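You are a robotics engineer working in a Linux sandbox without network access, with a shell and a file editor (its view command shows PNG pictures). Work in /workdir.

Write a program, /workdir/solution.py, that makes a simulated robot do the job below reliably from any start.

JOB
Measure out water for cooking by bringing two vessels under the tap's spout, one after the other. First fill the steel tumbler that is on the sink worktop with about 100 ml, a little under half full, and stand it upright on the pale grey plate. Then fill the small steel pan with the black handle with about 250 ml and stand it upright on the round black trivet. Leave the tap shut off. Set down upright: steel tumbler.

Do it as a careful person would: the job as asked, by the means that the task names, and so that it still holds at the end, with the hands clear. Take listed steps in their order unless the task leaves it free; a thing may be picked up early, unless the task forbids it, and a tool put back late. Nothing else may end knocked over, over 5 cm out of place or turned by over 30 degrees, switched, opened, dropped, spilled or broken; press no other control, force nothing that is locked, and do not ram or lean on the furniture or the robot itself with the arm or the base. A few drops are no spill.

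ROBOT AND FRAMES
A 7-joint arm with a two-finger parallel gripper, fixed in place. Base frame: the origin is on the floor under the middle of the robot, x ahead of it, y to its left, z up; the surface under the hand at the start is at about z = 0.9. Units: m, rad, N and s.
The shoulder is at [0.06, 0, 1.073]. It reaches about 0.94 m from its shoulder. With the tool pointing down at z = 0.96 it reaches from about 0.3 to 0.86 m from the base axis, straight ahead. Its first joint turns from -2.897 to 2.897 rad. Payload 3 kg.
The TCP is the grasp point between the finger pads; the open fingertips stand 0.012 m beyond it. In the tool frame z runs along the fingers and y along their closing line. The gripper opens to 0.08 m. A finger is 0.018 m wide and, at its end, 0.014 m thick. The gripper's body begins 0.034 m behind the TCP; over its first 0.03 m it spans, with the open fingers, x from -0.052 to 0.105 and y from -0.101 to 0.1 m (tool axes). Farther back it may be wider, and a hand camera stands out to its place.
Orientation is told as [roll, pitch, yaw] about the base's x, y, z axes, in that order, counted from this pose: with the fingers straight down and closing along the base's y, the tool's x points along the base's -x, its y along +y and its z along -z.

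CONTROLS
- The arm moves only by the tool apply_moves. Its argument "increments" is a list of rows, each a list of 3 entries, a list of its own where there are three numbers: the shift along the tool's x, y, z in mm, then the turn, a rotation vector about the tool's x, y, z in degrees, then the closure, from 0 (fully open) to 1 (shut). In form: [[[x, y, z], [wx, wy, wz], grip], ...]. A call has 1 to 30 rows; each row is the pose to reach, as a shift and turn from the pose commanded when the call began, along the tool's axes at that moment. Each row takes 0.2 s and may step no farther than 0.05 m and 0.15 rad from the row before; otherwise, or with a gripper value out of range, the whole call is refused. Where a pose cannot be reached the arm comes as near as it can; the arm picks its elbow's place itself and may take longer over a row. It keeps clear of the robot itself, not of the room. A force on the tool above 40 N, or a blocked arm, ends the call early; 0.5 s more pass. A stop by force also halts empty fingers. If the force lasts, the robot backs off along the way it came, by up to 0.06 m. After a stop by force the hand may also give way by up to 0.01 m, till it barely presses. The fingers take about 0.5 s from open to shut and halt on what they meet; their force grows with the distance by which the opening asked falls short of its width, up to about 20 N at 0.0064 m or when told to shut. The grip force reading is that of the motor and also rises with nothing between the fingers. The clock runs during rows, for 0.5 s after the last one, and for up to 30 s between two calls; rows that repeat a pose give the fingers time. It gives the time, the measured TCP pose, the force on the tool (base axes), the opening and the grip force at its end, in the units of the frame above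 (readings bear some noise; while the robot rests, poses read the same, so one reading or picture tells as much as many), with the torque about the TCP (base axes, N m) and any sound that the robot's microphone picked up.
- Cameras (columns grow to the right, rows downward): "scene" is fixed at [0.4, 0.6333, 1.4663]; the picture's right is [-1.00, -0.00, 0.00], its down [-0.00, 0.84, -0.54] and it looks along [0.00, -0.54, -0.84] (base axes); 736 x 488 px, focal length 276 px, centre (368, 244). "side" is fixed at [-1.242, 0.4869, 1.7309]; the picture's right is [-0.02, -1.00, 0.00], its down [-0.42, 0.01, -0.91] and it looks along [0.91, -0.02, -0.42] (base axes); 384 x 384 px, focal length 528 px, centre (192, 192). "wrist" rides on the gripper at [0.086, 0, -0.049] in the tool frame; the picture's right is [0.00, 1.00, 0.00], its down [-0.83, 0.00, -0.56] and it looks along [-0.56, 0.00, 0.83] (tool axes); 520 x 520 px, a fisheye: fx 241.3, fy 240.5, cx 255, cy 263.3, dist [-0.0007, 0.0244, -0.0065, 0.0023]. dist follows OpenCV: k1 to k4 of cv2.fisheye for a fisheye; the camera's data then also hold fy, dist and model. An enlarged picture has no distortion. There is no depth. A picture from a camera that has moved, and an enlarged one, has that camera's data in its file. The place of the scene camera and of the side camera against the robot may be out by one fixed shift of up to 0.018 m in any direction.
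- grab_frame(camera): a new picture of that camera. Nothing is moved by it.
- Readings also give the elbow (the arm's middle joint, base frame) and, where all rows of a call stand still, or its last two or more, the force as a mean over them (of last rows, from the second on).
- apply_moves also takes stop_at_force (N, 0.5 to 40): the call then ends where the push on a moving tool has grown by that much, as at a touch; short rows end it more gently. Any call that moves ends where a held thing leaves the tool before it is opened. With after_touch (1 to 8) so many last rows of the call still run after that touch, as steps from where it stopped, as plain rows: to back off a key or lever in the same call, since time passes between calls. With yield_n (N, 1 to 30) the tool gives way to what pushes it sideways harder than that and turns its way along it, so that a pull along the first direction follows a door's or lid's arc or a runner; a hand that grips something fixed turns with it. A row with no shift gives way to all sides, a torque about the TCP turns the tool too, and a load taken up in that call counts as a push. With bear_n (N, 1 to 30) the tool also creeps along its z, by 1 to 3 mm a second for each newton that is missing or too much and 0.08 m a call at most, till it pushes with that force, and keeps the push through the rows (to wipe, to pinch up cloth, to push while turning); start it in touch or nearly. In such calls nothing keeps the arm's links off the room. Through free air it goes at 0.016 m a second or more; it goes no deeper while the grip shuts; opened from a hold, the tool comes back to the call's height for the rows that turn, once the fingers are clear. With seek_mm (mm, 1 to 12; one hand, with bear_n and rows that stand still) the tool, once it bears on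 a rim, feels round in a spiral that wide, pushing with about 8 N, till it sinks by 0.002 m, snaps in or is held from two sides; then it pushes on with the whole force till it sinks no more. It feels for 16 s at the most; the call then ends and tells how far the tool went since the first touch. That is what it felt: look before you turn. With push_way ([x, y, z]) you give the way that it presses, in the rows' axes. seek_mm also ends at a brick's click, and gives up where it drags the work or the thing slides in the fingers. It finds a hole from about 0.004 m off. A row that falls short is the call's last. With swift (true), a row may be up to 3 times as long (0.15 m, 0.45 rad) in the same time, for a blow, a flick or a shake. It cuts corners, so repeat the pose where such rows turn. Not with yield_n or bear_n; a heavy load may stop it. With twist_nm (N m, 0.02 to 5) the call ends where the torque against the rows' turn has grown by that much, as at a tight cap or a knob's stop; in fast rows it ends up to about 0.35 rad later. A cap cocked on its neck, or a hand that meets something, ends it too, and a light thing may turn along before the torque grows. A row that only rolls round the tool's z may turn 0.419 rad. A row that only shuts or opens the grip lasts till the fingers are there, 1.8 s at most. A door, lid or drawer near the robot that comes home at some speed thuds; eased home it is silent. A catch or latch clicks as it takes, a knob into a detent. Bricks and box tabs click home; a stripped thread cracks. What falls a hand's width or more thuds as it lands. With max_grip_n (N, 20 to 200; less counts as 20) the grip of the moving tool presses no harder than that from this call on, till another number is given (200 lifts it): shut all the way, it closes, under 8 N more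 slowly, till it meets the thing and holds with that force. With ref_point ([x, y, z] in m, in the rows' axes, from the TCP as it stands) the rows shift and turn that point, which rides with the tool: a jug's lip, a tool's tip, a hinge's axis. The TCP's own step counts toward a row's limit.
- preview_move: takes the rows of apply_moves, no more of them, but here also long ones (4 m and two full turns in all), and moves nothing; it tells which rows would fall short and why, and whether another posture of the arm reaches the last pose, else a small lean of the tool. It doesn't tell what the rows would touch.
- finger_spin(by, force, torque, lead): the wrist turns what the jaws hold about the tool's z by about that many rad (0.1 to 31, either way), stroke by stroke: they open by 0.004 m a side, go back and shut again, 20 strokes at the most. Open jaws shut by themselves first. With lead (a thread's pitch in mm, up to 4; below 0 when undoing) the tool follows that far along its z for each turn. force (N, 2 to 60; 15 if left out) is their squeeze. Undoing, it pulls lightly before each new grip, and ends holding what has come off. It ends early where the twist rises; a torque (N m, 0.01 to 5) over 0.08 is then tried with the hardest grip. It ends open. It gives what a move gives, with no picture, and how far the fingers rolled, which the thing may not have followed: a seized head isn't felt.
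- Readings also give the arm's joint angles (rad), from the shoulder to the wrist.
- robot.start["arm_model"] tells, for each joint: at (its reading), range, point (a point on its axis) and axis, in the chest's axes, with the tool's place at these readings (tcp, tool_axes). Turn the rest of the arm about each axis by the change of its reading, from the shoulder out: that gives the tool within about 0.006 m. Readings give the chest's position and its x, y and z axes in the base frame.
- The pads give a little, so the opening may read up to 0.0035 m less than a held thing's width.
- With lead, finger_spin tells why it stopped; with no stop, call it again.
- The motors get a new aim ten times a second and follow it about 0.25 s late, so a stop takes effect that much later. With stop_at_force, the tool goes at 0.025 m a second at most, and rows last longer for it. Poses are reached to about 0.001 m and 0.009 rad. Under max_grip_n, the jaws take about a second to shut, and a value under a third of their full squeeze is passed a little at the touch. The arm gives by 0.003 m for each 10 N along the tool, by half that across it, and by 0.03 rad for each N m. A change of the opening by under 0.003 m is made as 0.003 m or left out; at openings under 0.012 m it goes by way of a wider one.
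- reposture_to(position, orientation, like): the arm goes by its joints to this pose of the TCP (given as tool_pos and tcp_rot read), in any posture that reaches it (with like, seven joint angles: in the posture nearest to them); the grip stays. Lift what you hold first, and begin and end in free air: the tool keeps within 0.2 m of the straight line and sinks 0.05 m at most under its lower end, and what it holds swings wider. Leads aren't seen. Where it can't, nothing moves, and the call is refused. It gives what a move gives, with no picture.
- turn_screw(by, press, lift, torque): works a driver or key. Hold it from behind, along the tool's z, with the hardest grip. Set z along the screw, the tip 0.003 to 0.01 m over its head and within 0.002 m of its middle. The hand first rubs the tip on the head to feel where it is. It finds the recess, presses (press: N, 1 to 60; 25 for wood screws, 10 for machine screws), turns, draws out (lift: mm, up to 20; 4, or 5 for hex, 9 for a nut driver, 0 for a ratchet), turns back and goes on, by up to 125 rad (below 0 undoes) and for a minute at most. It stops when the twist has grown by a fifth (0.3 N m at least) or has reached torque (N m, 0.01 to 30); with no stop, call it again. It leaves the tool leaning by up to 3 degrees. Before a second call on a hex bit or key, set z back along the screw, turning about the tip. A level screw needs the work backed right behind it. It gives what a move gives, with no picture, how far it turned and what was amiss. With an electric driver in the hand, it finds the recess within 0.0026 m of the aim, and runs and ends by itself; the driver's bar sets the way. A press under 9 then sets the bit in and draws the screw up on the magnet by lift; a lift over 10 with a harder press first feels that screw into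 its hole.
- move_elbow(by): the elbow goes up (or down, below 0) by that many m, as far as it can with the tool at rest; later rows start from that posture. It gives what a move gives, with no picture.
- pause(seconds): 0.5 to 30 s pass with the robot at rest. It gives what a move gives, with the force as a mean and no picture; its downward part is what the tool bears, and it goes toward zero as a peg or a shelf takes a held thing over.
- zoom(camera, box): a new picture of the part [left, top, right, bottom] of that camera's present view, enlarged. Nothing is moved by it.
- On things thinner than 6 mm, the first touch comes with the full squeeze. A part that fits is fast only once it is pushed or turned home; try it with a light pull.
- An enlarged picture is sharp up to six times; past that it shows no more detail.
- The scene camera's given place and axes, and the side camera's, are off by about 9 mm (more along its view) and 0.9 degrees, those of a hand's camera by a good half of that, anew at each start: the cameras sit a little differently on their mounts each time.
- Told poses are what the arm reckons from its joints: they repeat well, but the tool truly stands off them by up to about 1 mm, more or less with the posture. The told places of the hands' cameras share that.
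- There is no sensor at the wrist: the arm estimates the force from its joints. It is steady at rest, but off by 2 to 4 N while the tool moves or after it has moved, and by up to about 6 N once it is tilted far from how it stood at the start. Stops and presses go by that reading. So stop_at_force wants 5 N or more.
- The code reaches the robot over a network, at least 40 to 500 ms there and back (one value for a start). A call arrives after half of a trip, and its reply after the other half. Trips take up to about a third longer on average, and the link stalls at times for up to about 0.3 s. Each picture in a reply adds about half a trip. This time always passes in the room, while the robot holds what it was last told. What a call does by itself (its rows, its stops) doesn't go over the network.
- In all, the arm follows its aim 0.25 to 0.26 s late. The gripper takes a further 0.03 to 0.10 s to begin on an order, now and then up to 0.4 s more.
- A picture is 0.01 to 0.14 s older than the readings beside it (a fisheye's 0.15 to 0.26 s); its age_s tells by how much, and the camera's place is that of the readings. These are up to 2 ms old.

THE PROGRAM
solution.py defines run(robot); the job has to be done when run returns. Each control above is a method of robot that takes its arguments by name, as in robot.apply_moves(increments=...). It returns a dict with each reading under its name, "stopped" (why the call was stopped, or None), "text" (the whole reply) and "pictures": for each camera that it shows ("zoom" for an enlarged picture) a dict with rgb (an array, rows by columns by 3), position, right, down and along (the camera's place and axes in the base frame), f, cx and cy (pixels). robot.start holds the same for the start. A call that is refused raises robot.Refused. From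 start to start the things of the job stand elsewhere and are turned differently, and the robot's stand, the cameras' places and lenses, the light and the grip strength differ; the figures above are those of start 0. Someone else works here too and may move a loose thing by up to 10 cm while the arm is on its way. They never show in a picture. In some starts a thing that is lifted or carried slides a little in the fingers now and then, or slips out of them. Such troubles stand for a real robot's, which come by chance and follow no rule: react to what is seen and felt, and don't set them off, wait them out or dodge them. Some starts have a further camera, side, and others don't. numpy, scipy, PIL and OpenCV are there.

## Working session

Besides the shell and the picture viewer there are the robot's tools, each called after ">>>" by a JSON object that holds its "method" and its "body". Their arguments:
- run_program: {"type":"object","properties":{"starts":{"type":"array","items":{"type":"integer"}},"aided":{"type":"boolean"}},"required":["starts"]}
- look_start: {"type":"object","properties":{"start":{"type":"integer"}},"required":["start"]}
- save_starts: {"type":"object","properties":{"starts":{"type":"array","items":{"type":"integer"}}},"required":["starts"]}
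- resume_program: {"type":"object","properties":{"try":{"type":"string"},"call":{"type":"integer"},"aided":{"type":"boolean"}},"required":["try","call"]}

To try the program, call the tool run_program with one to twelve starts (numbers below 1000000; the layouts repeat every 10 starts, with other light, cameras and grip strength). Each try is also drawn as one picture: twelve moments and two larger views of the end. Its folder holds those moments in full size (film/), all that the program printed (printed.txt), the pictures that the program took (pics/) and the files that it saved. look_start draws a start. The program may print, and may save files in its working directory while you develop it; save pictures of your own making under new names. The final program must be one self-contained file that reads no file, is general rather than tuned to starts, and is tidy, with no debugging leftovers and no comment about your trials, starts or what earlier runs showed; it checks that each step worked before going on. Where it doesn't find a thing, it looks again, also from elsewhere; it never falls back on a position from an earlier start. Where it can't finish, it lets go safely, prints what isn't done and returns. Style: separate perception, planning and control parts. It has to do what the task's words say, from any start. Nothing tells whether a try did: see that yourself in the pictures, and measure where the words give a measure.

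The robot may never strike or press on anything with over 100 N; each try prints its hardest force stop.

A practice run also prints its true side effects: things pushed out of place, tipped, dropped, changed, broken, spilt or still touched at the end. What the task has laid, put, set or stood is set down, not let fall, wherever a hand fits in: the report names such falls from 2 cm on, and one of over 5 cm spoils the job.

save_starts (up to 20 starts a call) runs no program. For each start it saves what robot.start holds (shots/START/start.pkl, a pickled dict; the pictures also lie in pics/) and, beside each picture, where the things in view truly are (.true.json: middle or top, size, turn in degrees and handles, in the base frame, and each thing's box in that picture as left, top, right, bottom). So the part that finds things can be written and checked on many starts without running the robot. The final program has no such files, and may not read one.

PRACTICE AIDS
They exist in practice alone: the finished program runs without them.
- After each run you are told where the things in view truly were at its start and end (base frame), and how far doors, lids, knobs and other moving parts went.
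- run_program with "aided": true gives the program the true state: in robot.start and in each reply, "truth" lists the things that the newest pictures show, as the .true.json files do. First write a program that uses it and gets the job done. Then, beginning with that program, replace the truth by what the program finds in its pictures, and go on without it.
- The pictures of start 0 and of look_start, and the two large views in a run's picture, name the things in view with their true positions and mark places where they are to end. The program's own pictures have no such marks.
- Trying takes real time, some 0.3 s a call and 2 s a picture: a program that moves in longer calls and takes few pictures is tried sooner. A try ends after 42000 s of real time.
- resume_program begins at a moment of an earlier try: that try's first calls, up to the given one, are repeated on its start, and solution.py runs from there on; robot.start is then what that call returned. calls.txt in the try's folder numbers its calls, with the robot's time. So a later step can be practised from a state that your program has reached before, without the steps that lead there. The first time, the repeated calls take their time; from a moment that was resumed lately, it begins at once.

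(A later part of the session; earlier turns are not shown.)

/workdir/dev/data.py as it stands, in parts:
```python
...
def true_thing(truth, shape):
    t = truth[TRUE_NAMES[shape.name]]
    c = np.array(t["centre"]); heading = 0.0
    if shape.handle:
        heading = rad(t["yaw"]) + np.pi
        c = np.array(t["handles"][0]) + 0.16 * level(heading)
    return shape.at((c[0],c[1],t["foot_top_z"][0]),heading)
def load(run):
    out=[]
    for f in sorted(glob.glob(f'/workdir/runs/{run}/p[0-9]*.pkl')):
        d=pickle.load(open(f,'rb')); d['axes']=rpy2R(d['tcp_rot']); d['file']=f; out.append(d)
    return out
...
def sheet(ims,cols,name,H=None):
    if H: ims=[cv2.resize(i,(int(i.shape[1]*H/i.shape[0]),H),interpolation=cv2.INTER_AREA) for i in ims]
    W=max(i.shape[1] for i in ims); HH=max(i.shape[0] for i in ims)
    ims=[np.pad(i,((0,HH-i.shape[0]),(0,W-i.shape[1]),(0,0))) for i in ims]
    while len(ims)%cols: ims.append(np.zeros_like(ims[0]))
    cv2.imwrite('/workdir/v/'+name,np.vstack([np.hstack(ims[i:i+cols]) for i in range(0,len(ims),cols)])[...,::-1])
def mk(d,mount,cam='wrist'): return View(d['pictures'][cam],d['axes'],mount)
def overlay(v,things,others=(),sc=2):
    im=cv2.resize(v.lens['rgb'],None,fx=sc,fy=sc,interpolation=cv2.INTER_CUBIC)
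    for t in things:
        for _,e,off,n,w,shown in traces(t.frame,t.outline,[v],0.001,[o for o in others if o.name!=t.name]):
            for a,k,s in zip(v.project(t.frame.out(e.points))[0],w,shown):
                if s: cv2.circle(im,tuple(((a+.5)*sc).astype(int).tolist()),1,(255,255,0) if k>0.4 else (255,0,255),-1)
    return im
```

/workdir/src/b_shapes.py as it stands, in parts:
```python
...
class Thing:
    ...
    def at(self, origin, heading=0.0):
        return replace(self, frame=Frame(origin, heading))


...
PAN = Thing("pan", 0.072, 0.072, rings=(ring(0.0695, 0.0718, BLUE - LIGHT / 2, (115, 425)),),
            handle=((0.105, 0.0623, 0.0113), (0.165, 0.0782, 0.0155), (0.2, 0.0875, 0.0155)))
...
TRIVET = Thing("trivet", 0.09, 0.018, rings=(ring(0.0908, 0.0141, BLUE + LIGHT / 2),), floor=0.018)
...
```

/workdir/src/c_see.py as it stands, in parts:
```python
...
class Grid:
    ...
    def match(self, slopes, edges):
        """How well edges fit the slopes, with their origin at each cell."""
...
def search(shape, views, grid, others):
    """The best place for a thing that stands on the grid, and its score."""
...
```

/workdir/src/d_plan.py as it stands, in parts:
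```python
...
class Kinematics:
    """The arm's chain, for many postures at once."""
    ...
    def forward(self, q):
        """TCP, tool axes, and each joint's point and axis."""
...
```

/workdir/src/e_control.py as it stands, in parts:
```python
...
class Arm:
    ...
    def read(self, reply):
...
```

```bash
cd /workdir; cut -c1-250 runs/019_start35/log.txt | sed -n '24,120p'
```

```text
   locate pan [([0.324, 0.453, 0.9], 0.8)]
   locate steel tumbler [([0.433, 0.596, 0.9], 0.89), ([0.081, 0.501, 0.918], 0.46)]
  #11 apply t 26.9 (40s) p [0.4104, 0.272, 1.1709] r [0.005, -0.096, 0.18] F [1.0, 0.2, 0.3] T [-0.08, 0.05, 0.13] w 0.04 0.0 q [0.98, -0.44, -0.26, 2.27, -0.16, 1.22, 0.61]   open_tap/turn_lever
  #12 repos t 28.3 (41s) p [0.4107, 0.2715, 1.1698] r [0.0, -0.086, 0.181] F [0.6, 0.0, 0.3] T [-0.19, -0.18, 0.01] w 0.04 0.0 q [0.66, -0.41, 0.02, 2.26, -0.04, 1.22, 0.5] {'position': [0.4104012661206117, 0.2715878796672735, 1.17], 'like': [0.67624
   plan cost 45.2 clear 0.019 at [26, 1, 39] swivel 0.34 end -0.05 [0.806 0.379 1.038] [80. 70.] [ 0.36  0.81 -0.05  1.22  1.47  1.01 -1.9 ] top 1.197
  #13 apply t 33.6 (47s) p [0.7967, 0.3212, 1.0588] r [-0.005, -1.22, 1.396] F [2.4, -1.7, -5.1] T [0.3, 0.01, 0.38] w 0.04 0.1 q [0.28, 0.69, -0.04, 1.37, 1.45, 1.06, -1.94]   open_tap/turn_lever/go
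  #14 apply t 36.8 (50s) p [0.8057, 0.3797, 1.0387] r [-0.004, -1.22, 1.403] F [0.3, -0.2, -4.6] T [0.24, -0.06, 0.3] w 0.04 0.1 q [0.33, 0.81, -0.02, 1.22, 1.44, 0.99, -1.9] {'stop_at_force': 10}  open_tap/turn_lever
  #15 apply t 37.8 (51s) p [0.8061, 0.3794, 1.0386] r [0.045, -1.22, 1.358] F [2.5, -0.8, -3.0] T [0.25, 0.49, 0.32] w 0.0116 36.8 q [0.33, 0.81, -0.02, 1.21, 1.44, 1.0, -1.88]   open_tap/turn_lever
      TRUE tap lever [0.803, 0.382, 0.972] tilt None yaw None now 0.3 in tool [0.062 0.002 0.025]
  #16 apply t 38.6 (52s) p [0.8061, 0.3793, 1.0386] r [0.086, -1.222, 1.326] F [0.6, -1.0, -3.9] T [0.27, 0.37, 0.25] w 0.0116 36.7 q [0.33, 0.82, -0.02, 1.2, 1.44, 1.02, -1.86]   open_tap/turn_lever
  #17 apply t 40.0 (56s) p [0.8007, 0.3736, 1.0381] r [-0.081, -1.298, 1.478] F [6.8, 1.3, -3.2] T [0.19, 0.7, 0.52] w 0.0116 37.1 q [0.29, 0.79, 0.03, 1.27, 1.53, 1.01, -2.01]   open_tap/turn_lever
      TRUE tap lever [0.802, 0.381, 0.972] tilt None yaw None now 5.5 in tool [0.062 0.001 0.025]
   lever is 5.2 push 6.0
  #18 apply t 40.8 (62s) p [0.8007, 0.3735, 1.0381] r [-0.054, -1.3, 1.454] F [4.5, 0.5, -3.4] T [0.15, 0.35, 0.6] w 0.0113 36.7 q [0.29, 0.79, 0.03, 1.27, 1.52, 1.02, -2.0]   open_tap/turn_lever
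      TRUE tap lever [0.802, 0.381, 0.972] tilt None yaw None now 5.6 in tool [0.062 0.001 0.025]
  #19 apply t 41.9 (70s) p [0.8006, 0.3736, 1.038] r [-0.086, -1.3, 1.485] F [3.4, 0.4, -3.4] T [0.07, 0.12, 0.59] w 0.0403 0.1 q [0.29, 0.79, 0.03, 1.27, 1.52, 1.01, -2.01]   open_tap/turn_lever
  #20 apply t 43.5 (90s) p [0.7973, 0.3228, 1.0587] r [-0.005, -1.225, 1.408] F [1.0, -0.2, -4.6] T [0.3, -0.01, 0.24] w 0.0403 0.0 q [0.25, 0.7, -0.02, 1.35, 1.44, 1.06, -1.94]   open_tap/turn_lever
   plan cost 23.9 clear 0.025 at [0, 0, 11] swivel 0.28 end 0.23 [0.407 0.282 1.17 ] [10.  5.] [ 0.43 -0.42  0.23  2.25  0.06  1.22  0.45] top 1.180
  #21 apply t 48.7 (99s) p [0.4074, 0.2829, 1.1707] r [0.003, -0.086, 0.176] F [2.0, 0.5, 0.1] T [-0.1, 0.11, 0.17] w 0.0403 0.0 q [0.45, -0.41, 0.22, 2.25, 0.05, 1.22, 0.45]   open_tap/water_runs/go
  #22 grab_frame (100s) {'camera': 'wrist'} open_tap/water_runs
  #23 zoom (101s) {'camera': 'wrist', 'box': [160, 241, 300, 381]} open_tap/water_runs
   stream 0.75
  #24 apply t 50.0 (102s) p [0.4074, 0.283, 1.1706] r [0.004, -0.084, 0.178] F [1.8, 0.2, 0.0] T [-0.08, 0.09, 0.15] w 0.08 0.1 q [0.45, -0.41, 0.22, 2.25, 0.05, 1.22, 0.45]   serve/pick
  #25 repos t 51.2 (103s) p [0.4068, 0.282, 1.17] r [0.004, -0.084, 0.18] F [1.2, 0.0, 0.5] T [-0.02, 0.16, 0.13] w 0.08 0.0 q [0.67, -0.4, 0.02, 2.25, -0.03, 1.22, 0.52] {'position': [0.407038390386707, 0.28217231841578405, 1.17], 'like': [0.7001120
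   plan cost 24.7 clear 0.030 at [29, 2, 29] swivel 0.09 end 0.09 [0.433 0.593 0.975] [104.  25.] [ 0.89  0.44  0.09  1.8   0.48  0.66 -1.2 ] top 1.183
  #26 apply t 56.2 (109s) p [0.4406, 0.5685, 1.0845] r [0.0, -0.433, 1.81] F [-0.1, -0.2, -0.8] T [-0.07, -0.06, 0.08] w 0.08 0.1 q [0.82, 0.27, 0.1, 1.76, 0.4, 0.86, -1.12]   serve/pick/approach/go
  #27 grab_frame (110s) {'camera': 'wrist'} serve/pick/approach
   follow plate [0.2596 0.6582 0.9   ] 0.5 0.93
   follow pan [0.3243 0.453  0.9   ] 45.2 None
   follow steel tumbler [0.4317 0.5956 0.9   ] -0.2 0.82
  #28 apply t 59.1 (113s) p [0.4392, 0.5686, 1.0351] r [0.0, -0.433, 1.819] F [1.9, 0.8, -2.4] T [-0.09, 0.11, 0.27] w 0.08 0.1 q [0.81, 0.32, 0.12, 1.82, 0.43, 0.76, -1.17] {'stop_at_force': 7}  serve/pick/approach
  #29 grab_frame (114s) {'camera': 'wrist'} serve/pick/approach
   follow steel tumbler [0.4319 0.597  0.9   ] -0.3 0.72
  #30 apply t 62.4 (117s) p [0.4381, 0.5692, 0.9748] r [-0.003, -0.442, 1.819] F [1.3, -1.0, -0.4] T [-0.03, 0.0, 0.23] w 0.08 0.0 q [0.84, 0.4, 0.11, 1.87, 0.5, 0.64, -1.25] {'stop_at_force': 7}  serve/pick/approach
  #31 grab_frame (118s) {'camera': 'wrist'} serve/pick/approach
   flank 5.0 4.0
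   flank 1.0 10.1
  #32 apply t 64.4 (120s) p [0.4329, 0.5944, 0.9746] r [-0.002, -0.433, 1.819] F [0.7, -0.2, -1.7] T [-0.03, 0.0, 0.13] w 0.08 0.1 q [0.87, 0.45, 0.1, 1.8, 0.46, 0.66, -1.19] {'stop_at_force': 7}  serve/pick
  #33 apply t 65.9 (122s) p [0.433, 0.5942, 0.9745] r [-0.002, -0.433, 1.819] F [0.5, 0.0, -1.9] T [-0.04, -0.02, 0.14] w 0.0655 37.1 q [0.87, 0.45, 0.1, 1.8, 0.46, 0.66, -1.19]   serve/pick
  #34 apply t 67.7 (125s) p [0.4325, 0.594, 1.0105] r [-0.002, -0.433, 1.819] F [0.6, -0.6, -3.0] T [-0.03, 0.08, 0.07] w 0.0655 37.3 q [0.87, 0.4, 0.1, 1.78, 0.44, 0.72, -1.15]   serve/pick
      TRUE steel tumbler [0.433, 0.595, 0.983] tilt 0 yaw 133.0 now None in tool [ 0.011 -0.001  0.025]
   plan cost 31.9 clear 0.009 at [23, 1, 42] swivel 0.15 end -0.11 [0.622 0.28  0.97 ] [65. 50.] [ 0.52  0.24 -0.11  2.16  1.56  0.55 -2.05] top 1.029
  #35 apply t 72.7 (137s) p [0.5961, 0.2254, 0.9676] r [0.013, -0.873, 1.124] F [1.7, -1.2, -3.8] T [0.08, 0.03, 0.37] w 0.0655 37.2 q [0.43, 0.14, -0.1, 2.3, 1.55, 0.6, -2.12]   serve/fill/go
      TRUE steel tumbler [0.602, 0.236, 0.943] tilt 25 yaw 96.0 now None in tool [ 0.011 -0.001  0.025]
  #36 apply t 74.3 (149s) p [0.6208, 0.2798, 0.9701] r [-0.002, -0.874, 1.136] F [0.8, -0.7, -4.9] T [0.3, -0.12, 0.26] w 0.0655 36.9 q [0.54, 0.24, -0.13, 2.16, 1.57, 0.55, -2.06]   serve/fill
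      TRUE steel tumbler [0.626, 0.291, 0.946] tilt 25 yaw 96.0 now None in tool [0.011 0.    0.025]
  #37 pause t 75.4 (160s) p [0.6209, 0.28, 0.9699] r [-0.002, -0.876, 1.135] F [0.7, -0.7, -4.9] T [0.3, -0.13, 0.26] w 0.0655 36.7 q [0.54, 0.24, -0.13, 2.16, 1.57, 0.55, -2.06] {'seconds': 0.5}  serve/fill
  #38 pause t 76.5 (169s) p [0.6209, 0.2799, 0.9699] r [-0.002, -0.876, 1.135] F [0.7, -0.8, -4.9] T [0.29, -0.12, 0.26] w 0.0655 36.8 q [0.54, 0.24, -0.13, 2.16, 1.57, 0.55, -2.06] {'seconds': 0.5}  serve/fill
  #39 pause t 77.6 (177s) p [0.6209, 0.28, 0.9699] r [-0.002, -0.876, 1.135] F [0.9, -0.9, -5.0] T [0.29, -0.1, 0.27] w 0.0655 37.2 q [0.54, 0.24, -0.13, 2.16, 1.57, 0.55, -2.06] {'seconds': 0.5}  serve/fill
  #40 pause t 78.7 (180s) p [0.6209, 0.28, 0.9699] r [-0.002, -0.874, 1.135] F [0.7, -0.3, -5.0] T [0.25, -0.11, 0.24] w 0.0655 36.9 q [0.54, 0.24, -0.13, 2.16, 1.57, 0.55, -2.06] {'seconds': 0.5}  serve/fill
  #41 pause t 79.8 (182s) p [0.6209, 0.28, 0.9699] r [-0.002, -0.874, 1.135] F [0.6, -0.7, -4.8] T [0.26, -0.1, 0.25] w 0.0655 37.3 q [0.54, 0.24, -0.13, 2.16, 1.57, 0.55, -2.06] {'seconds': 0.5}  serve/fill
  #42 pause t 80.8 (185s) p [0.6209, 0.28, 0.9699] r [-0.002, -0.874, 1.135] F [0.8, -0.5, -5.1] T [0.26, -0.1, 0.26] w 0.0655 37.1 q [0.54, 0.24, -0.13, 2.16, 1.57, 0.55, -2.06] {'seconds': 0.5}  serve/fill
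  #43 pause t 81.9 (189s) p [0.6209, 0.28, 0.9698] r [-0.002, -0.874, 1.135] F [0.6, -0.6, -5.0] T [0.25, -0.11, 0.25] w 0.0655 36.7 q [0.54, 0.24, -0.13, 2.16, 1.57, 0.55, -2.06] {'seconds': 0.5}  serve/fill
  #44 pause t 83.0 (199s) p [0.6209, 0.28, 0.9698] r [-0.002, -0.874, 1.135] F [0.9, -0.6, -5.2] T [0.26, -0.09, 0.27] w 0.0655 36.6 q [0.54, 0.24, -0.13, 2.16, 1.57, 0.55, -2.06] {'seconds': 0.5}  serve/fill
  #45 pause t 84.1 (209s) p [0.6209, 0.28, 0.9698] r [-0.002, -0.874, 1.135] F [0.9, -0.6, -5.2] T [0.25, -0.08, 0.27] w 0.0655 36.8 q [0.54, 0.24, -0.13, 2.16, 1.57, 0.55, -2.06] {'seconds': 0.5}  serve/fill
  #46 apply t 85.7 (224s) p [0.5964, 0.2257, 0.9704] r [-0.002, -0.874, 1.143] F [2.2, -0.4, -4.0] T [0.22, -0.04, 0.39] w 0.0655 37.0 q [0.48, 0.14, -0.16, 2.3, 1.54, 0.61, -2.13]   serve/fill
      TRUE steel tumbler [0.602, 0.237, 0.946] tilt 25 yaw 96.0 now None in tool [ 0.011 -0.     0.025]
Stopped: no water runs into the steel tumbler
   plan cost 77.7 clear -0.005 at [26, 0, 42] swivel 0.15 end 0.15 [0.433 0.594 0.975] [104.  25.] [ 0.83  0.45  0.15  1.8   0.44  0.65 -1.18] top 1.019
  #47 apply t 90.7 (293s) p [0.4328, 0.5937, 1.0088] r [-0.002, -0.434, 1.817] F [2.7, 0.2, -1.4] T [-0.04, 0.25, 0.19] w 0.0655 37.3 q [0.85, 0.4, 0.13, 1.78, 0.42, 0.72, -1.15]   give_up/go
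      TRUE steel tumbler [0.433, 0.595, 0.981] tilt 0 yaw 133.0 now None in tool [ 0.011 -0.     0.026]
  #48 apply t 93.9 (337s) p [0.4334, 0.5946, 0.9742] r [-0.003, -0.434, 1.817] F [2.3, 0.0, -0.9] T [-0.16, 0.15, 0.12] w 0.0655 36.5 q [0.84, 0.45, 0.14, 1.8, 0.44, 0.65, -1.18] {'stop_at_force': 7} stopped in row 13: the force on the tool changed b
      TRUE steel tumbler [0.434, 0.595, 0.947] tilt 0 yaw 132.0 now None in tool [ 0.011 -0.001  0.025]
  #49 apply t 94.9 (350s) p [0.4326, 0.5947, 0.9745] r [0.005, -0.438, 1.813] F [2.4, 0.5, -1.2] T [-0.11, 0.19, 0.08] w 0.08 0.1 q [0.83, 0.45, 0.15, 1.8, 0.44, 0.66, -1.18]   give_up/set_down/let_go
  #50 apply t 97.7 (384s) p [0.4396, 0.5698, 1.0844] r [0.005, -0.438, 1.813] F [1.4, 0.5, -2.1] T [-0.13, 0.07, 0.26] w 0.08 0.0 q [0.78, 0.28, 0.15, 1.76, 0.4, 0.87, -1.12]   give_up/set_down/let_go
   plan cost 7.3 clear 0.087 at [0, 2, 36] swivel 0.13 end 0.07 [0.407 0.282 1.17 ] [10.  5.] [ 0.61 -0.4   0.07  2.25 -0.01  1.22  0.51] top 1.216
  #51 apply t 102.2 (434s) p [0.4084, 0.2823, 1.1693] r [0.0, -0.089, 0.183] F [1.1, 1.0, -0.1] T [-0.3, 0.06, 0.04] w 0.08 0.0 q [0.63, -0.4, 0.06, 2.25, -0.02, 1.21, 0.51]   give_up/shut_tap/go
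  #52 apply t 103.2 (446s) p [0.4083, 0.2823, 1.1698] r [0.0, -0.089, 0.181] F [1.1, 1.4, 0.3] T [-0.24, 0.03, 0.21] w 0.04 0.0 q [0.63, -0.4, 0.06, 2.25, -0.02, 1.21, 0.51]   give_up/shut_tap/turn_lever
   plan cost 38.0 clear 0.022 at [26, 1, 39] swivel 0.32 end 0.04 [0.801 0.373 1.038] [80. 70.] [ 0.29  0.78  0.04  1.26  1.43  0.98 -1.92] top 1.166
  #53 apply t 108.9 (507s) p [0.7914, 0.3166, 1.0578] r [0.009, -1.222, 1.391] F [1.3, 0.2, -4.8] T [0.36, -0.12, 0.41] w 0.04 0.1 q [0.21, 0.67, 0.04, 1.4, 1.41, 1.04, -1.95]   give_up/shut_tap/turn_lever/go
  #54 apply t 112.0 (545s) p [0.8002, 0.3741, 1.0376] r [0.012, -1.222, 1.387] F [1.3, -0.6, -4.4] T [0.13, -0.11, 0.43] w 0.04 0.0 q [0.27, 0.78, 0.07, 1.26, 1.4, 0.96, -1.91] {'stop_at_force': 10}  give_up/shut_tap/turn_lever
  #55 apply t 113.0 (558s) p [0.8006, 0.3737, 1.0377] r [-0.003, -1.222, 1.404] F [1.4, -0.1, -4.7] T [0.13, -0.2, 0.3] w 0.0113 36.9 q [0.27, 0.78, 0.07, 1.26, 1.4, 0.96, -1.92]   give_up/shut_tap/turn_lever
      TRUE tap lever [0.802, 0.381, 0.972] tilt None yaw None now 5.7 in tool [ 0.059 -0.     0.029]
  #56 apply t 113.8 (567s) p [0.8006, 0.3737, 1.0377] r [-0.005, -1.222, 1.404] F [1.2, 0.0, -4.5] T [0.07, -0.2, 0.21] w 0.0113 37.0 q [0.27, 0.78, 0.07, 1.26, 1.4, 0.96, -1.92]   give_up/shut_tap/turn_lever
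  #57 apply t 115.6 (579s) p [0.8068, 0.3798, 1.0382] r [0.131, -1.122, 1.283] F [-7.4, -5.6, -4.1] T [0.37, -0.5, 0.45] w 0.0113 37.5 q [0.32, 0.83, 0.02, 1.17, 1.28, 0.98, -1.74]   give_up/shut_tap/turn_lever
      TRUE tap lever [0.803, 0.382, 0.972] tilt None yaw None now -0.0 in tool [0.059 0.    0.03 ]
   lever is -0.6 push 10.0
  #58 apply t 116.4 (581s) p [0.8068, 0.3798, 1.0382] r [0.127, -1.122, 1.288] F [1.3, -0.8, -4.2] T [0.14, -0.1, 0.45] w 0.0113 36.3 q [0.31, 0.82, 0.02, 1.17, 1.28, 0.98, -1.74]   give_up/shut_tap/turn_lever
  #59 apply t 117.4 (582s) p [0.8068, 0.3799, 1.0383] r [0.126, -1.122, 1.288] F [1.2, -0.4, -4.2] T [0.21, -0.09, 0.46] w 0.0403 0.0 q [0.31, 0.82, 0.02, 1.17, 1.28, 0.98, -1.74]   give_up/shut_tap/turn_lever
  #60 apply t 119.2 (585s) p [0.7905, 0.3178, 1.0583] r [-0.016, -1.218, 1.411] F [1.9, 0.1, -4.7] T [0.25, -0.1, 0.45] w 0.0403 0.1 q [0.19, 0.66, 0.07, 1.41, 1.4, 1.02, -1.96]   give_up/shut_tap/turn_lever
   plan cost 23.0 clear 0.027 at [0, 0, 11] swivel 0.21 end 0.15 [0.407 0.282 1.17 ] [10.  5.] [ 0.52 -0.41  0.15  2.25  0.02  1.22  0.48] top 1.177
  #61 apply t 124.4 (592s) p [0.408, 0.2806, 1.1702] r [0.002, -0.091, 0.176] F [1.0, -0.4, -0.1] T [-0.14, -0.02, 0.21] w 0.0403 0.1 q [0.54, -0.41, 0.13, 2.26, 0.01, 1.21, 0.48]   give_up/shut_tap/water_runs/go
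  #62 grab_frame (594s) {'camera': 'wrist'} give_up/shut_tap/water_runs
  #63 zoom (596s) {'camera': 'wrist', 'box': [162, 241, 302, 381]} give_up/shut_tap/water_runs
   stream 0.0
Not done: 100 ml in the steel tumbler, stood on the plate
Not done: 250 ml in the pan, stood on the trivet
```

```bash
cd /workdir; grep -H "flow\|lever is\|stream " runs/019_*/log.txt | cut -c1-120; cut -c1-250 runs/019_start39/log.txt | grep -v pause | tail -75 | head -50
```

```text
runs/019_start31/log.txt:   lever is 5.8 push 1.6
runs/019_start31/log.txt:   stream 0.6423076923076924
runs/019_start31/log.txt:   flow 16.05 own 16.05 in stream 7.50
runs/019_start31/log.txt:   flow 9.26 own 9.10 in stream 27.30
runs/019_start31/log.txt:   lever is -0.3 push 10.6
runs/019_start31/log.txt:   stream 0.0
runs/019_start32/log.txt:   lever is 4.9 push 3.2
runs/019_start32/log.txt:   lever is 5.6 push 2.7
runs/019_start32/log.txt:   stream 0.5692307692307692
runs/019_start32/log.txt:   flow 10.46 own 10.46 in stream 9.80
runs/019_start32/log.txt:   flow 7.29 own 7.28 in stream 34.60
runs/019_start32/log.txt:   lever is -0.0 push 11.8
runs/019_start32/log.txt:   stream 0.0
runs/019_start33/log.txt:   lever is 5.1 push 1.1
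runs/019_start33/log.txt:   lever is 5.3 push 3.2
runs/019_start33/log.txt:   stream 0.8346153846153846
runs/019_start33/log.txt:   flow 8.25 own 8.25 in stream 12.30
runs/019_start33/log.txt:   flow 7.29 own 7.24 in stream 34.50
runs/019_start33/log.txt:   lever is -0.2 push 8.3
runs/019_start33/log.txt:   stream 0.0
runs/019_start34/log.txt:   lever is 5.1 push 2.9
runs/019_start34/log.txt:   stream 0.65
runs/019_start34/log.txt:   flow 6.32 own 6.32 in stream 16.20
runs/019_start34/log.txt:   flow 6.99 own 7.05 in stream 36.00
runs/019_start34/log.txt:   lever is -0.4 push 9.6
runs/019_start34/log.txt:   stream 0.0
runs/019_start35/log.txt:   lever is 5.2 push 6.0
runs/019_start35/log.txt:   stream 0.75
runs/019_start35/log.txt:   lever is -0.6 push 10.0
runs/019_start35/log.txt:   stream 0.0
runs/019_start36/log.txt:   lever is 5.2 push 2.3
runs/019_start36/log.txt:   stream 0.8153846153846154
runs/019_start36/log.txt:   flow 7.44 own 7.44 in stream 13.80
runs/019_start36/log.txt:   flow 8.06 own 8.29 in stream 33.30
runs/019_start36/log.txt:   lever is 0.2 push 17.4
runs/019_start36/log.txt:   stream 0.0
runs/019_start38/log.txt:   lever is 4.5 push 3.7
runs/019_start38/log.txt:   lever is 5.8 push 3.2
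runs/019_start38/log.txt:   stream 0.6153846153846154
runs/019_start38/log.txt:   flow 8.55 own 8.55 in stream 12.50
runs/019_start38/log.txt:   flow 8.66 own 8.66 in stream 29.20
runs/019_start38/log.txt:   lever is -0.5 push 10.3
runs/019_start38/log.txt:   stream 0.0
runs/019_start39/log.txt:   lever is 5.3 push 4.0
runs/019_start39/log.txt:   stream 0.6615384615384615
runs/019_start39/log.txt:   flow 6.68 own 6.68 in stream 15.30
runs/019_start39/log.txt:   flow 6.13 own 6.11 in stream 41.20
runs/019_start39/log.txt:   lever is 0.0 push 11.8
runs/019_start39/log.txt:   stream 0.0
  #65 apply t 125.7 (438s) p [0.4773, -0.0313, 0.9701] r [-0.014, 0.133, 2.1] F [-0.6, 0.0, -1.6] T [0.42, 0.18, -0.05] w 0.0054 41.3 q [-0.04, -0.27, -0.01, 2.68, -0.17, 0.65, -2.02]   serve/fill/go
      TRUE milk pan [0.511, -0.08, 0.976] tilt 7 yaw 121.0 now None in tool [ 0.059 -0.004  0.002]
  #66 apply t 127.3 (463s) p [0.5196, -0.1057, 0.9707] r [0.009, 0.145, 2.095] F [0.6, 0.4, -2.3] T [0.4, 0.22, -0.07] w 0.0054 40.9 q [-0.11, -0.12, -0.09, 2.51, -0.2, 0.66, -2.14]   serve/fill
      TRUE milk pan [0.553, -0.155, 0.977] tilt 7 yaw 120.0 now None in tool [ 0.06  -0.004  0.002]
  #102 apply t 168.5 (734s) p [0.4779, -0.0317, 0.9694] r [0.001, 0.135, 2.091] F [0.2, 0.0, -4.5] T [0.86, 0.22, -0.01] w 0.0054 40.6 q [-0.04, -0.26, -0.01, 2.67, -0.19, 0.67, -2.0]   serve/fill
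      TRUE milk pan [0.511, -0.081, 0.975] tilt 7 yaw 120.0 now None in tool [ 0.059 -0.004  0.002]
   flow 6.13 own 6.11 in stream 41.20
pan: 253 ml
   plan cost 63.0 clear 0.018 at [29, 0, 46] swivel 0.63 end 0.63 [0.286 0.436 0.967] [132.  -2.] [ 0.47 -0.02  0.63  2.38 -0.03  0.79 -1.18] top 1.019
  #103 apply t 173.6 (788s) p [0.4118, 0.2938, 1.0157] r [0.009, 0.042, 2.305] F [1.0, 1.8, -4.8] T [0.6, 0.44, -0.18] w 0.0054 40.8 q [0.32, -0.21, 0.39, 2.44, 0.04, 0.9, -1.64]   serve/stand/approach/go
      TRUE milk pan [0.455, 0.252, 1.016] tilt 1 yaw 132.0 now None in tool [ 0.06  -0.004  0.002]
  #104 grab_frame (791s) {'camera': 'wrist'} serve/stand/approach
   follow plate [0.6036 0.3318 0.9   ] 0.3 None
   follow trivet [0.3751 0.3334 0.9   ] 0.3 0.39
   searched trivet [0.3983 0.2977 0.9   ] -0.0 0.42
   approach broke trivet 1 False False
  #105 apply t 175.0 (805s) p [0.4129, 0.294, 1.0171] r [-0.009, 0.033, 2.293] F [1.1, 0.6, -5.6] T [0.74, 0.44, -0.13] w 0.0054 41.3 q [0.32, -0.22, 0.38, 2.45, 0.06, 0.89, -1.64]   serve/stand/approach
   plan cost 80.1 clear 0.018 at [29, 0, 46] swivel 0.39 end 0.12 [0.292 0.229 0.967] [232.  -2.] [ 0.68 -0.56  0.12  2.92  0.1   0.75 -3.34] top 1.035
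  #106 apply t 180.8 (851s) p [0.4097, 0.3774, 1.0166] r [0.007, 0.026, -2.239] F [0.2, 0.4, -5.5] T [-0.63, 0.41, 0.02] w 0.0054 40.8 q [0.66, -0.05, 0.16, 2.28, 0.0, 0.88, -3.22]   serve/stand/approach/go
      TRUE milk pan [0.443, 0.426, 1.016] tilt 0 yaw -128.0 now None in tool [ 0.059 -0.004  0.002]
  #107 grab_frame (854s) {'camera': 'wrist'} serve/stand/approach
   follow plate [0.6036 0.3318 0.9   ] 0.3 None
   follow trivet [0.3703 0.3297 0.9   ] 0.4 0.45
   searched trivet [0.4026 0.362  0.9   ] -0.0 0.45
   approach broke trivet 1 False False
  #108 apply t 183.1 (870s) p [0.4099, 0.3792, 1.0177] r [-0.005, 0.042, -2.241] F [2.0, -1.4, -5.5] T [-0.33, 0.41, 0.09] w 0.0054 40.9 q [0.66, -0.05, 0.16, 2.29, 0.02, 0.87, -3.23]   serve/stand/approach
   plan cost 92.5 clear 0.018 at [29, 0, 46] swivel 0.37 end -0.12 [0.447 0.22  0.967] [-58.  -2.] [ 0.63 -0.15 -0.12  2.54  0.03  0.76  1.51] top 1.031
  #109 apply t 190.3 (925s) p [0.2694, 0.5331, 1.0272] r [0.0, 0.031, 1.56] F [0.4, 1.3, -4.9] T [0.97, -0.08, -0.07] w 0.0054 41.4 q [0.84, 0.14, 0.37, 2.01, -0.07, 1.03, -0.31]   serve/stand/approach/go
      TRUE milk pan [0.273, 0.474, 1.026] tilt 1 yaw 90.0 now None in tool [ 0.059 -0.004  0.003]
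  #110 apply t 195.8 (979s) p [0.3458, 0.3806, 1.0163] r [-0.008, 0.033, -1.019] F [-0.7, -0.1, -6.4] T [-0.53, -0.44, -0.29] w 0.0054 41.0 q [0.72, -0.15, 0.19, 2.39, 0.08, 0.9, 1.88]   serve/stand/approach/go
      TRUE milk pan [0.312, 0.429, 1.016] tilt 1 yaw -58.0 now None in tool [ 0.059 -0.003  0.002]
  #111 grab_frame (982s) {'camera': 'wrist'} serve/stand/approach
   follow trivet [0.3791 0.3318 0.9   ] 0.4 0.56
   searched trivet [0.379  0.3317 0.9   ] 0.0 0.56
   approach broke trivet 1 False False
  #112 apply t 197.3 (997s) p [0.3479, 0.3813, 1.0174] r [0.005, 0.038, -1.019] F [-0.4, 0.4, -6.4] T [-0.64, -0.43, -0.22] w 0.0054 40.7 q [0.72, -0.15, 0.19, 2.4, 0.08, 0.88, 1.88]   serve/stand/approach
   plan cost 88.3 clear 0.014 at [29, 2, 52] swivel 0.22 end -0.06 [0.504 0.293 0.967] [-18.  -2.] [ 0.64  0.1  -0.06  2.23  0.05  0.84  0.86] top 1.019
  #113 apply t 200.9 (1035s) p [0.3229, 0.3531, 1.0171] r [0.007, 0.028, -0.326] F [-0.4, -1.0, -4.6] T [-0.01, -0.87, -0.04] w 0.0054 40.8 q [0.83, -0.25, 0.09, 2.5, 0.07, 0.9, 1.2]   serve/stand/approach/go
      TRUE milk pan [0.265, 0.368, 1.016] tilt 1 yaw -18.0 now None in tool [ 0.06  -0.004  0.003]
  #114 grab_frame (1038s) {'camera': 'wrist'} serve/stand/approach
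   follow trivet [0.3818 0.3328 0.9   ] 0.4 0.53
   searched trivet [0.3818 0.3327 0.9   ] -0.0 0.54
   approach broke trivet 1 False False
  #115 apply t 202.4 (1053s) p [0.3238, 0.3524, 1.0175] r [-0.005, 0.039, -0.317] F [0.5, -0.7, -4.1] T [0.01, -0.82, -0.07] w 0.0054 40.9 q [0.83, -0.25, 0.09, 2.48, 0.07, 0.92, 1.19]   serve/stand/approach
   plan cost 1464.8 clear -0.029 at [23, 2, 48] swivel 0.36 end -0.18 [0.244 0.308 0.967] [192.  -2.] [ 1.21 -0.44 -0.18  2.82 -0.15  0.74 -2.19] top 1.044
Stopped: no clear way for the arm
   plan cost 186.4 clear 0.000 at [26, 0, 46] swivel 0.41 end -0.41 [ 0.524 -0.044  0.949] [-80.  -2.] [ 0.31 -0.06 -0.41  2.48  0.02  0.72  1.28] top 1.040
  #116 apply t 209.0 (1125s) p [0.525, -0.0441, 0.9835] r [-0.01, 0.031, -1.395] F [-1.3, 1.6, -5.4] T [-0.68, -0.24, -0.06] w 0.0054 40.9 q [0.29, -0.12, -0.39, 2.44, -0.02, 0.83, 1.31]   give_up/go
      TRUE milk pan [0.511, 0.013, 0.983] tilt 1 yaw -79.0 now None in tool [ 0.059 -0.004  0.002]
  #117 apply t 212.0 (1160s) p [0.5241, -0.0438, 0.9495] r [0.005, 0.037, -1.393] F [1.4, 0.4, -3.0] T [-0.7, 0.04, -0.11] w 0.0054 41.4 q [0.29, -0.06, -0.39, 2.48, 0.02, 0.72, 1.27] {'stop_at_force': 7} stopped in row 12: the force on the tool chan
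```

```bash
cd /workdir/dev; cat > t9.py <<'E'
exec(open('data.py').read())
exec(open('/workdir/src/d_plan.py').read())
import re,ast
def fills(run):
    out=[];cur=[]
    for l in open(f'/workdir/runs/{run}/log.txt'):
        m=re.match(r"\s+#\d+ (\w+) t ([\d.]+) \(\d+s\) p (\[.*?\]) r (\[.*?\]) F (\[.*?\]) T (\[.*?\]) w \S+ \S+ q (\[.*?\])",l)
        if not m: continue
        if m[1]=='pause': cur.append([float(m[2])]+sum((ast.literal_eval(m[k]) for k in (5,6,7,3)),[]))
        elif cur: out.append(np.array(cur)); cur=[]
    return out
def jac(kin,q):
    tcp,tool,pts,ax=kin.forward(q[None])
    return np.concatenate([np.cross(ax,tcp[:,None]-pts),ax],2)[0]
if __name__=='__main__':
    import matplotlib
E
python3 -c "import matplotlib" ; cat > t10.py <<'E'
__name__='x'
exec(open('t9.py').read())
runs=sorted(glob.glob('/workdir/runs/01[89]_start*'))
W,H=900,230
rows=[]
for r in runs:
    run=r.split('/')[-1]
    kin=Kinematics(pickle.load(open(r+'/p000.pkl','rb')))
    ims=[]
    for f in fills(run):
        J=jac(kin,f[0,7:14]); tau=f[:,1:7]@J.T; tau-=tau[0]
        w=330 if not ims else 900
        im=np.full((H,w,3),255,np.uint8)
        t=f[:,0]-f[0,0]
        cols=[(255,0,0),(0,160,0),(0,0,255),(200,150,0),(200,0,200),(0,180,180),(120,120,120)]
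        for j in range(7):
            pts=np.c_[10+t*20,H*0.35+tau[:,j]*(80 if j!=3 else -80)].astype(np.int32)
            cv2.polylines(im,[pts],False,cols[j],1,cv2.LINE_AA)
        pts=np.c_[10+t*20,H*0.35-(f[:,3]-f[0,3])*45].astype(np.int32)
        cv2.polylines(im,[pts],False,(0,0,0),2,cv2.LINE_AA)
        cv2.putText(im,run+' '+str(np.round(J[:,2],2)),(5,H-8),0,0.35,(0,0,0))
        ims.append(im)
    if len(ims)==1: ims.append(np.full((H,900,3),255,np.uint8))
    rows.append(np.hstack(ims))
sheet(rows[:5],1,'w1.png'); sheet(rows[5:],1,'w2.png')
E
python3 t10.py
cat > t11.py <<'E'
exec(open('data.py').read())
import re
ds=load('019_start39')
txt=open('/workdir/runs/019_start39/log.txt').read()
mount=np.array(eval(re.search(r'measure_sink \S+ \[(.*?)\]',txt)[1].strip().replace('  ',' ').replace('  ',' ').replace(' ',',')))/1000
ims=[]
for d in ds:
    if d['file'][-7:-4] in ('104','107','111','114'):
        v=mk(d,mount); ims.append(overlay(v,[true_thing(d['known'],TRIVET)],[true_thing(d['known'],PAN).at(true_thing(d['known'],PAN).place+[0,0,0])],sc=1.5))
sheet(ims,2,'tr.png')
E
python3 t11.py
```

```text
Traceback (most recent call last):
  File "<string>", line 1, in <module>
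    import matplotlib
ModuleNotFoundError: No module named 'matplotlib'
```

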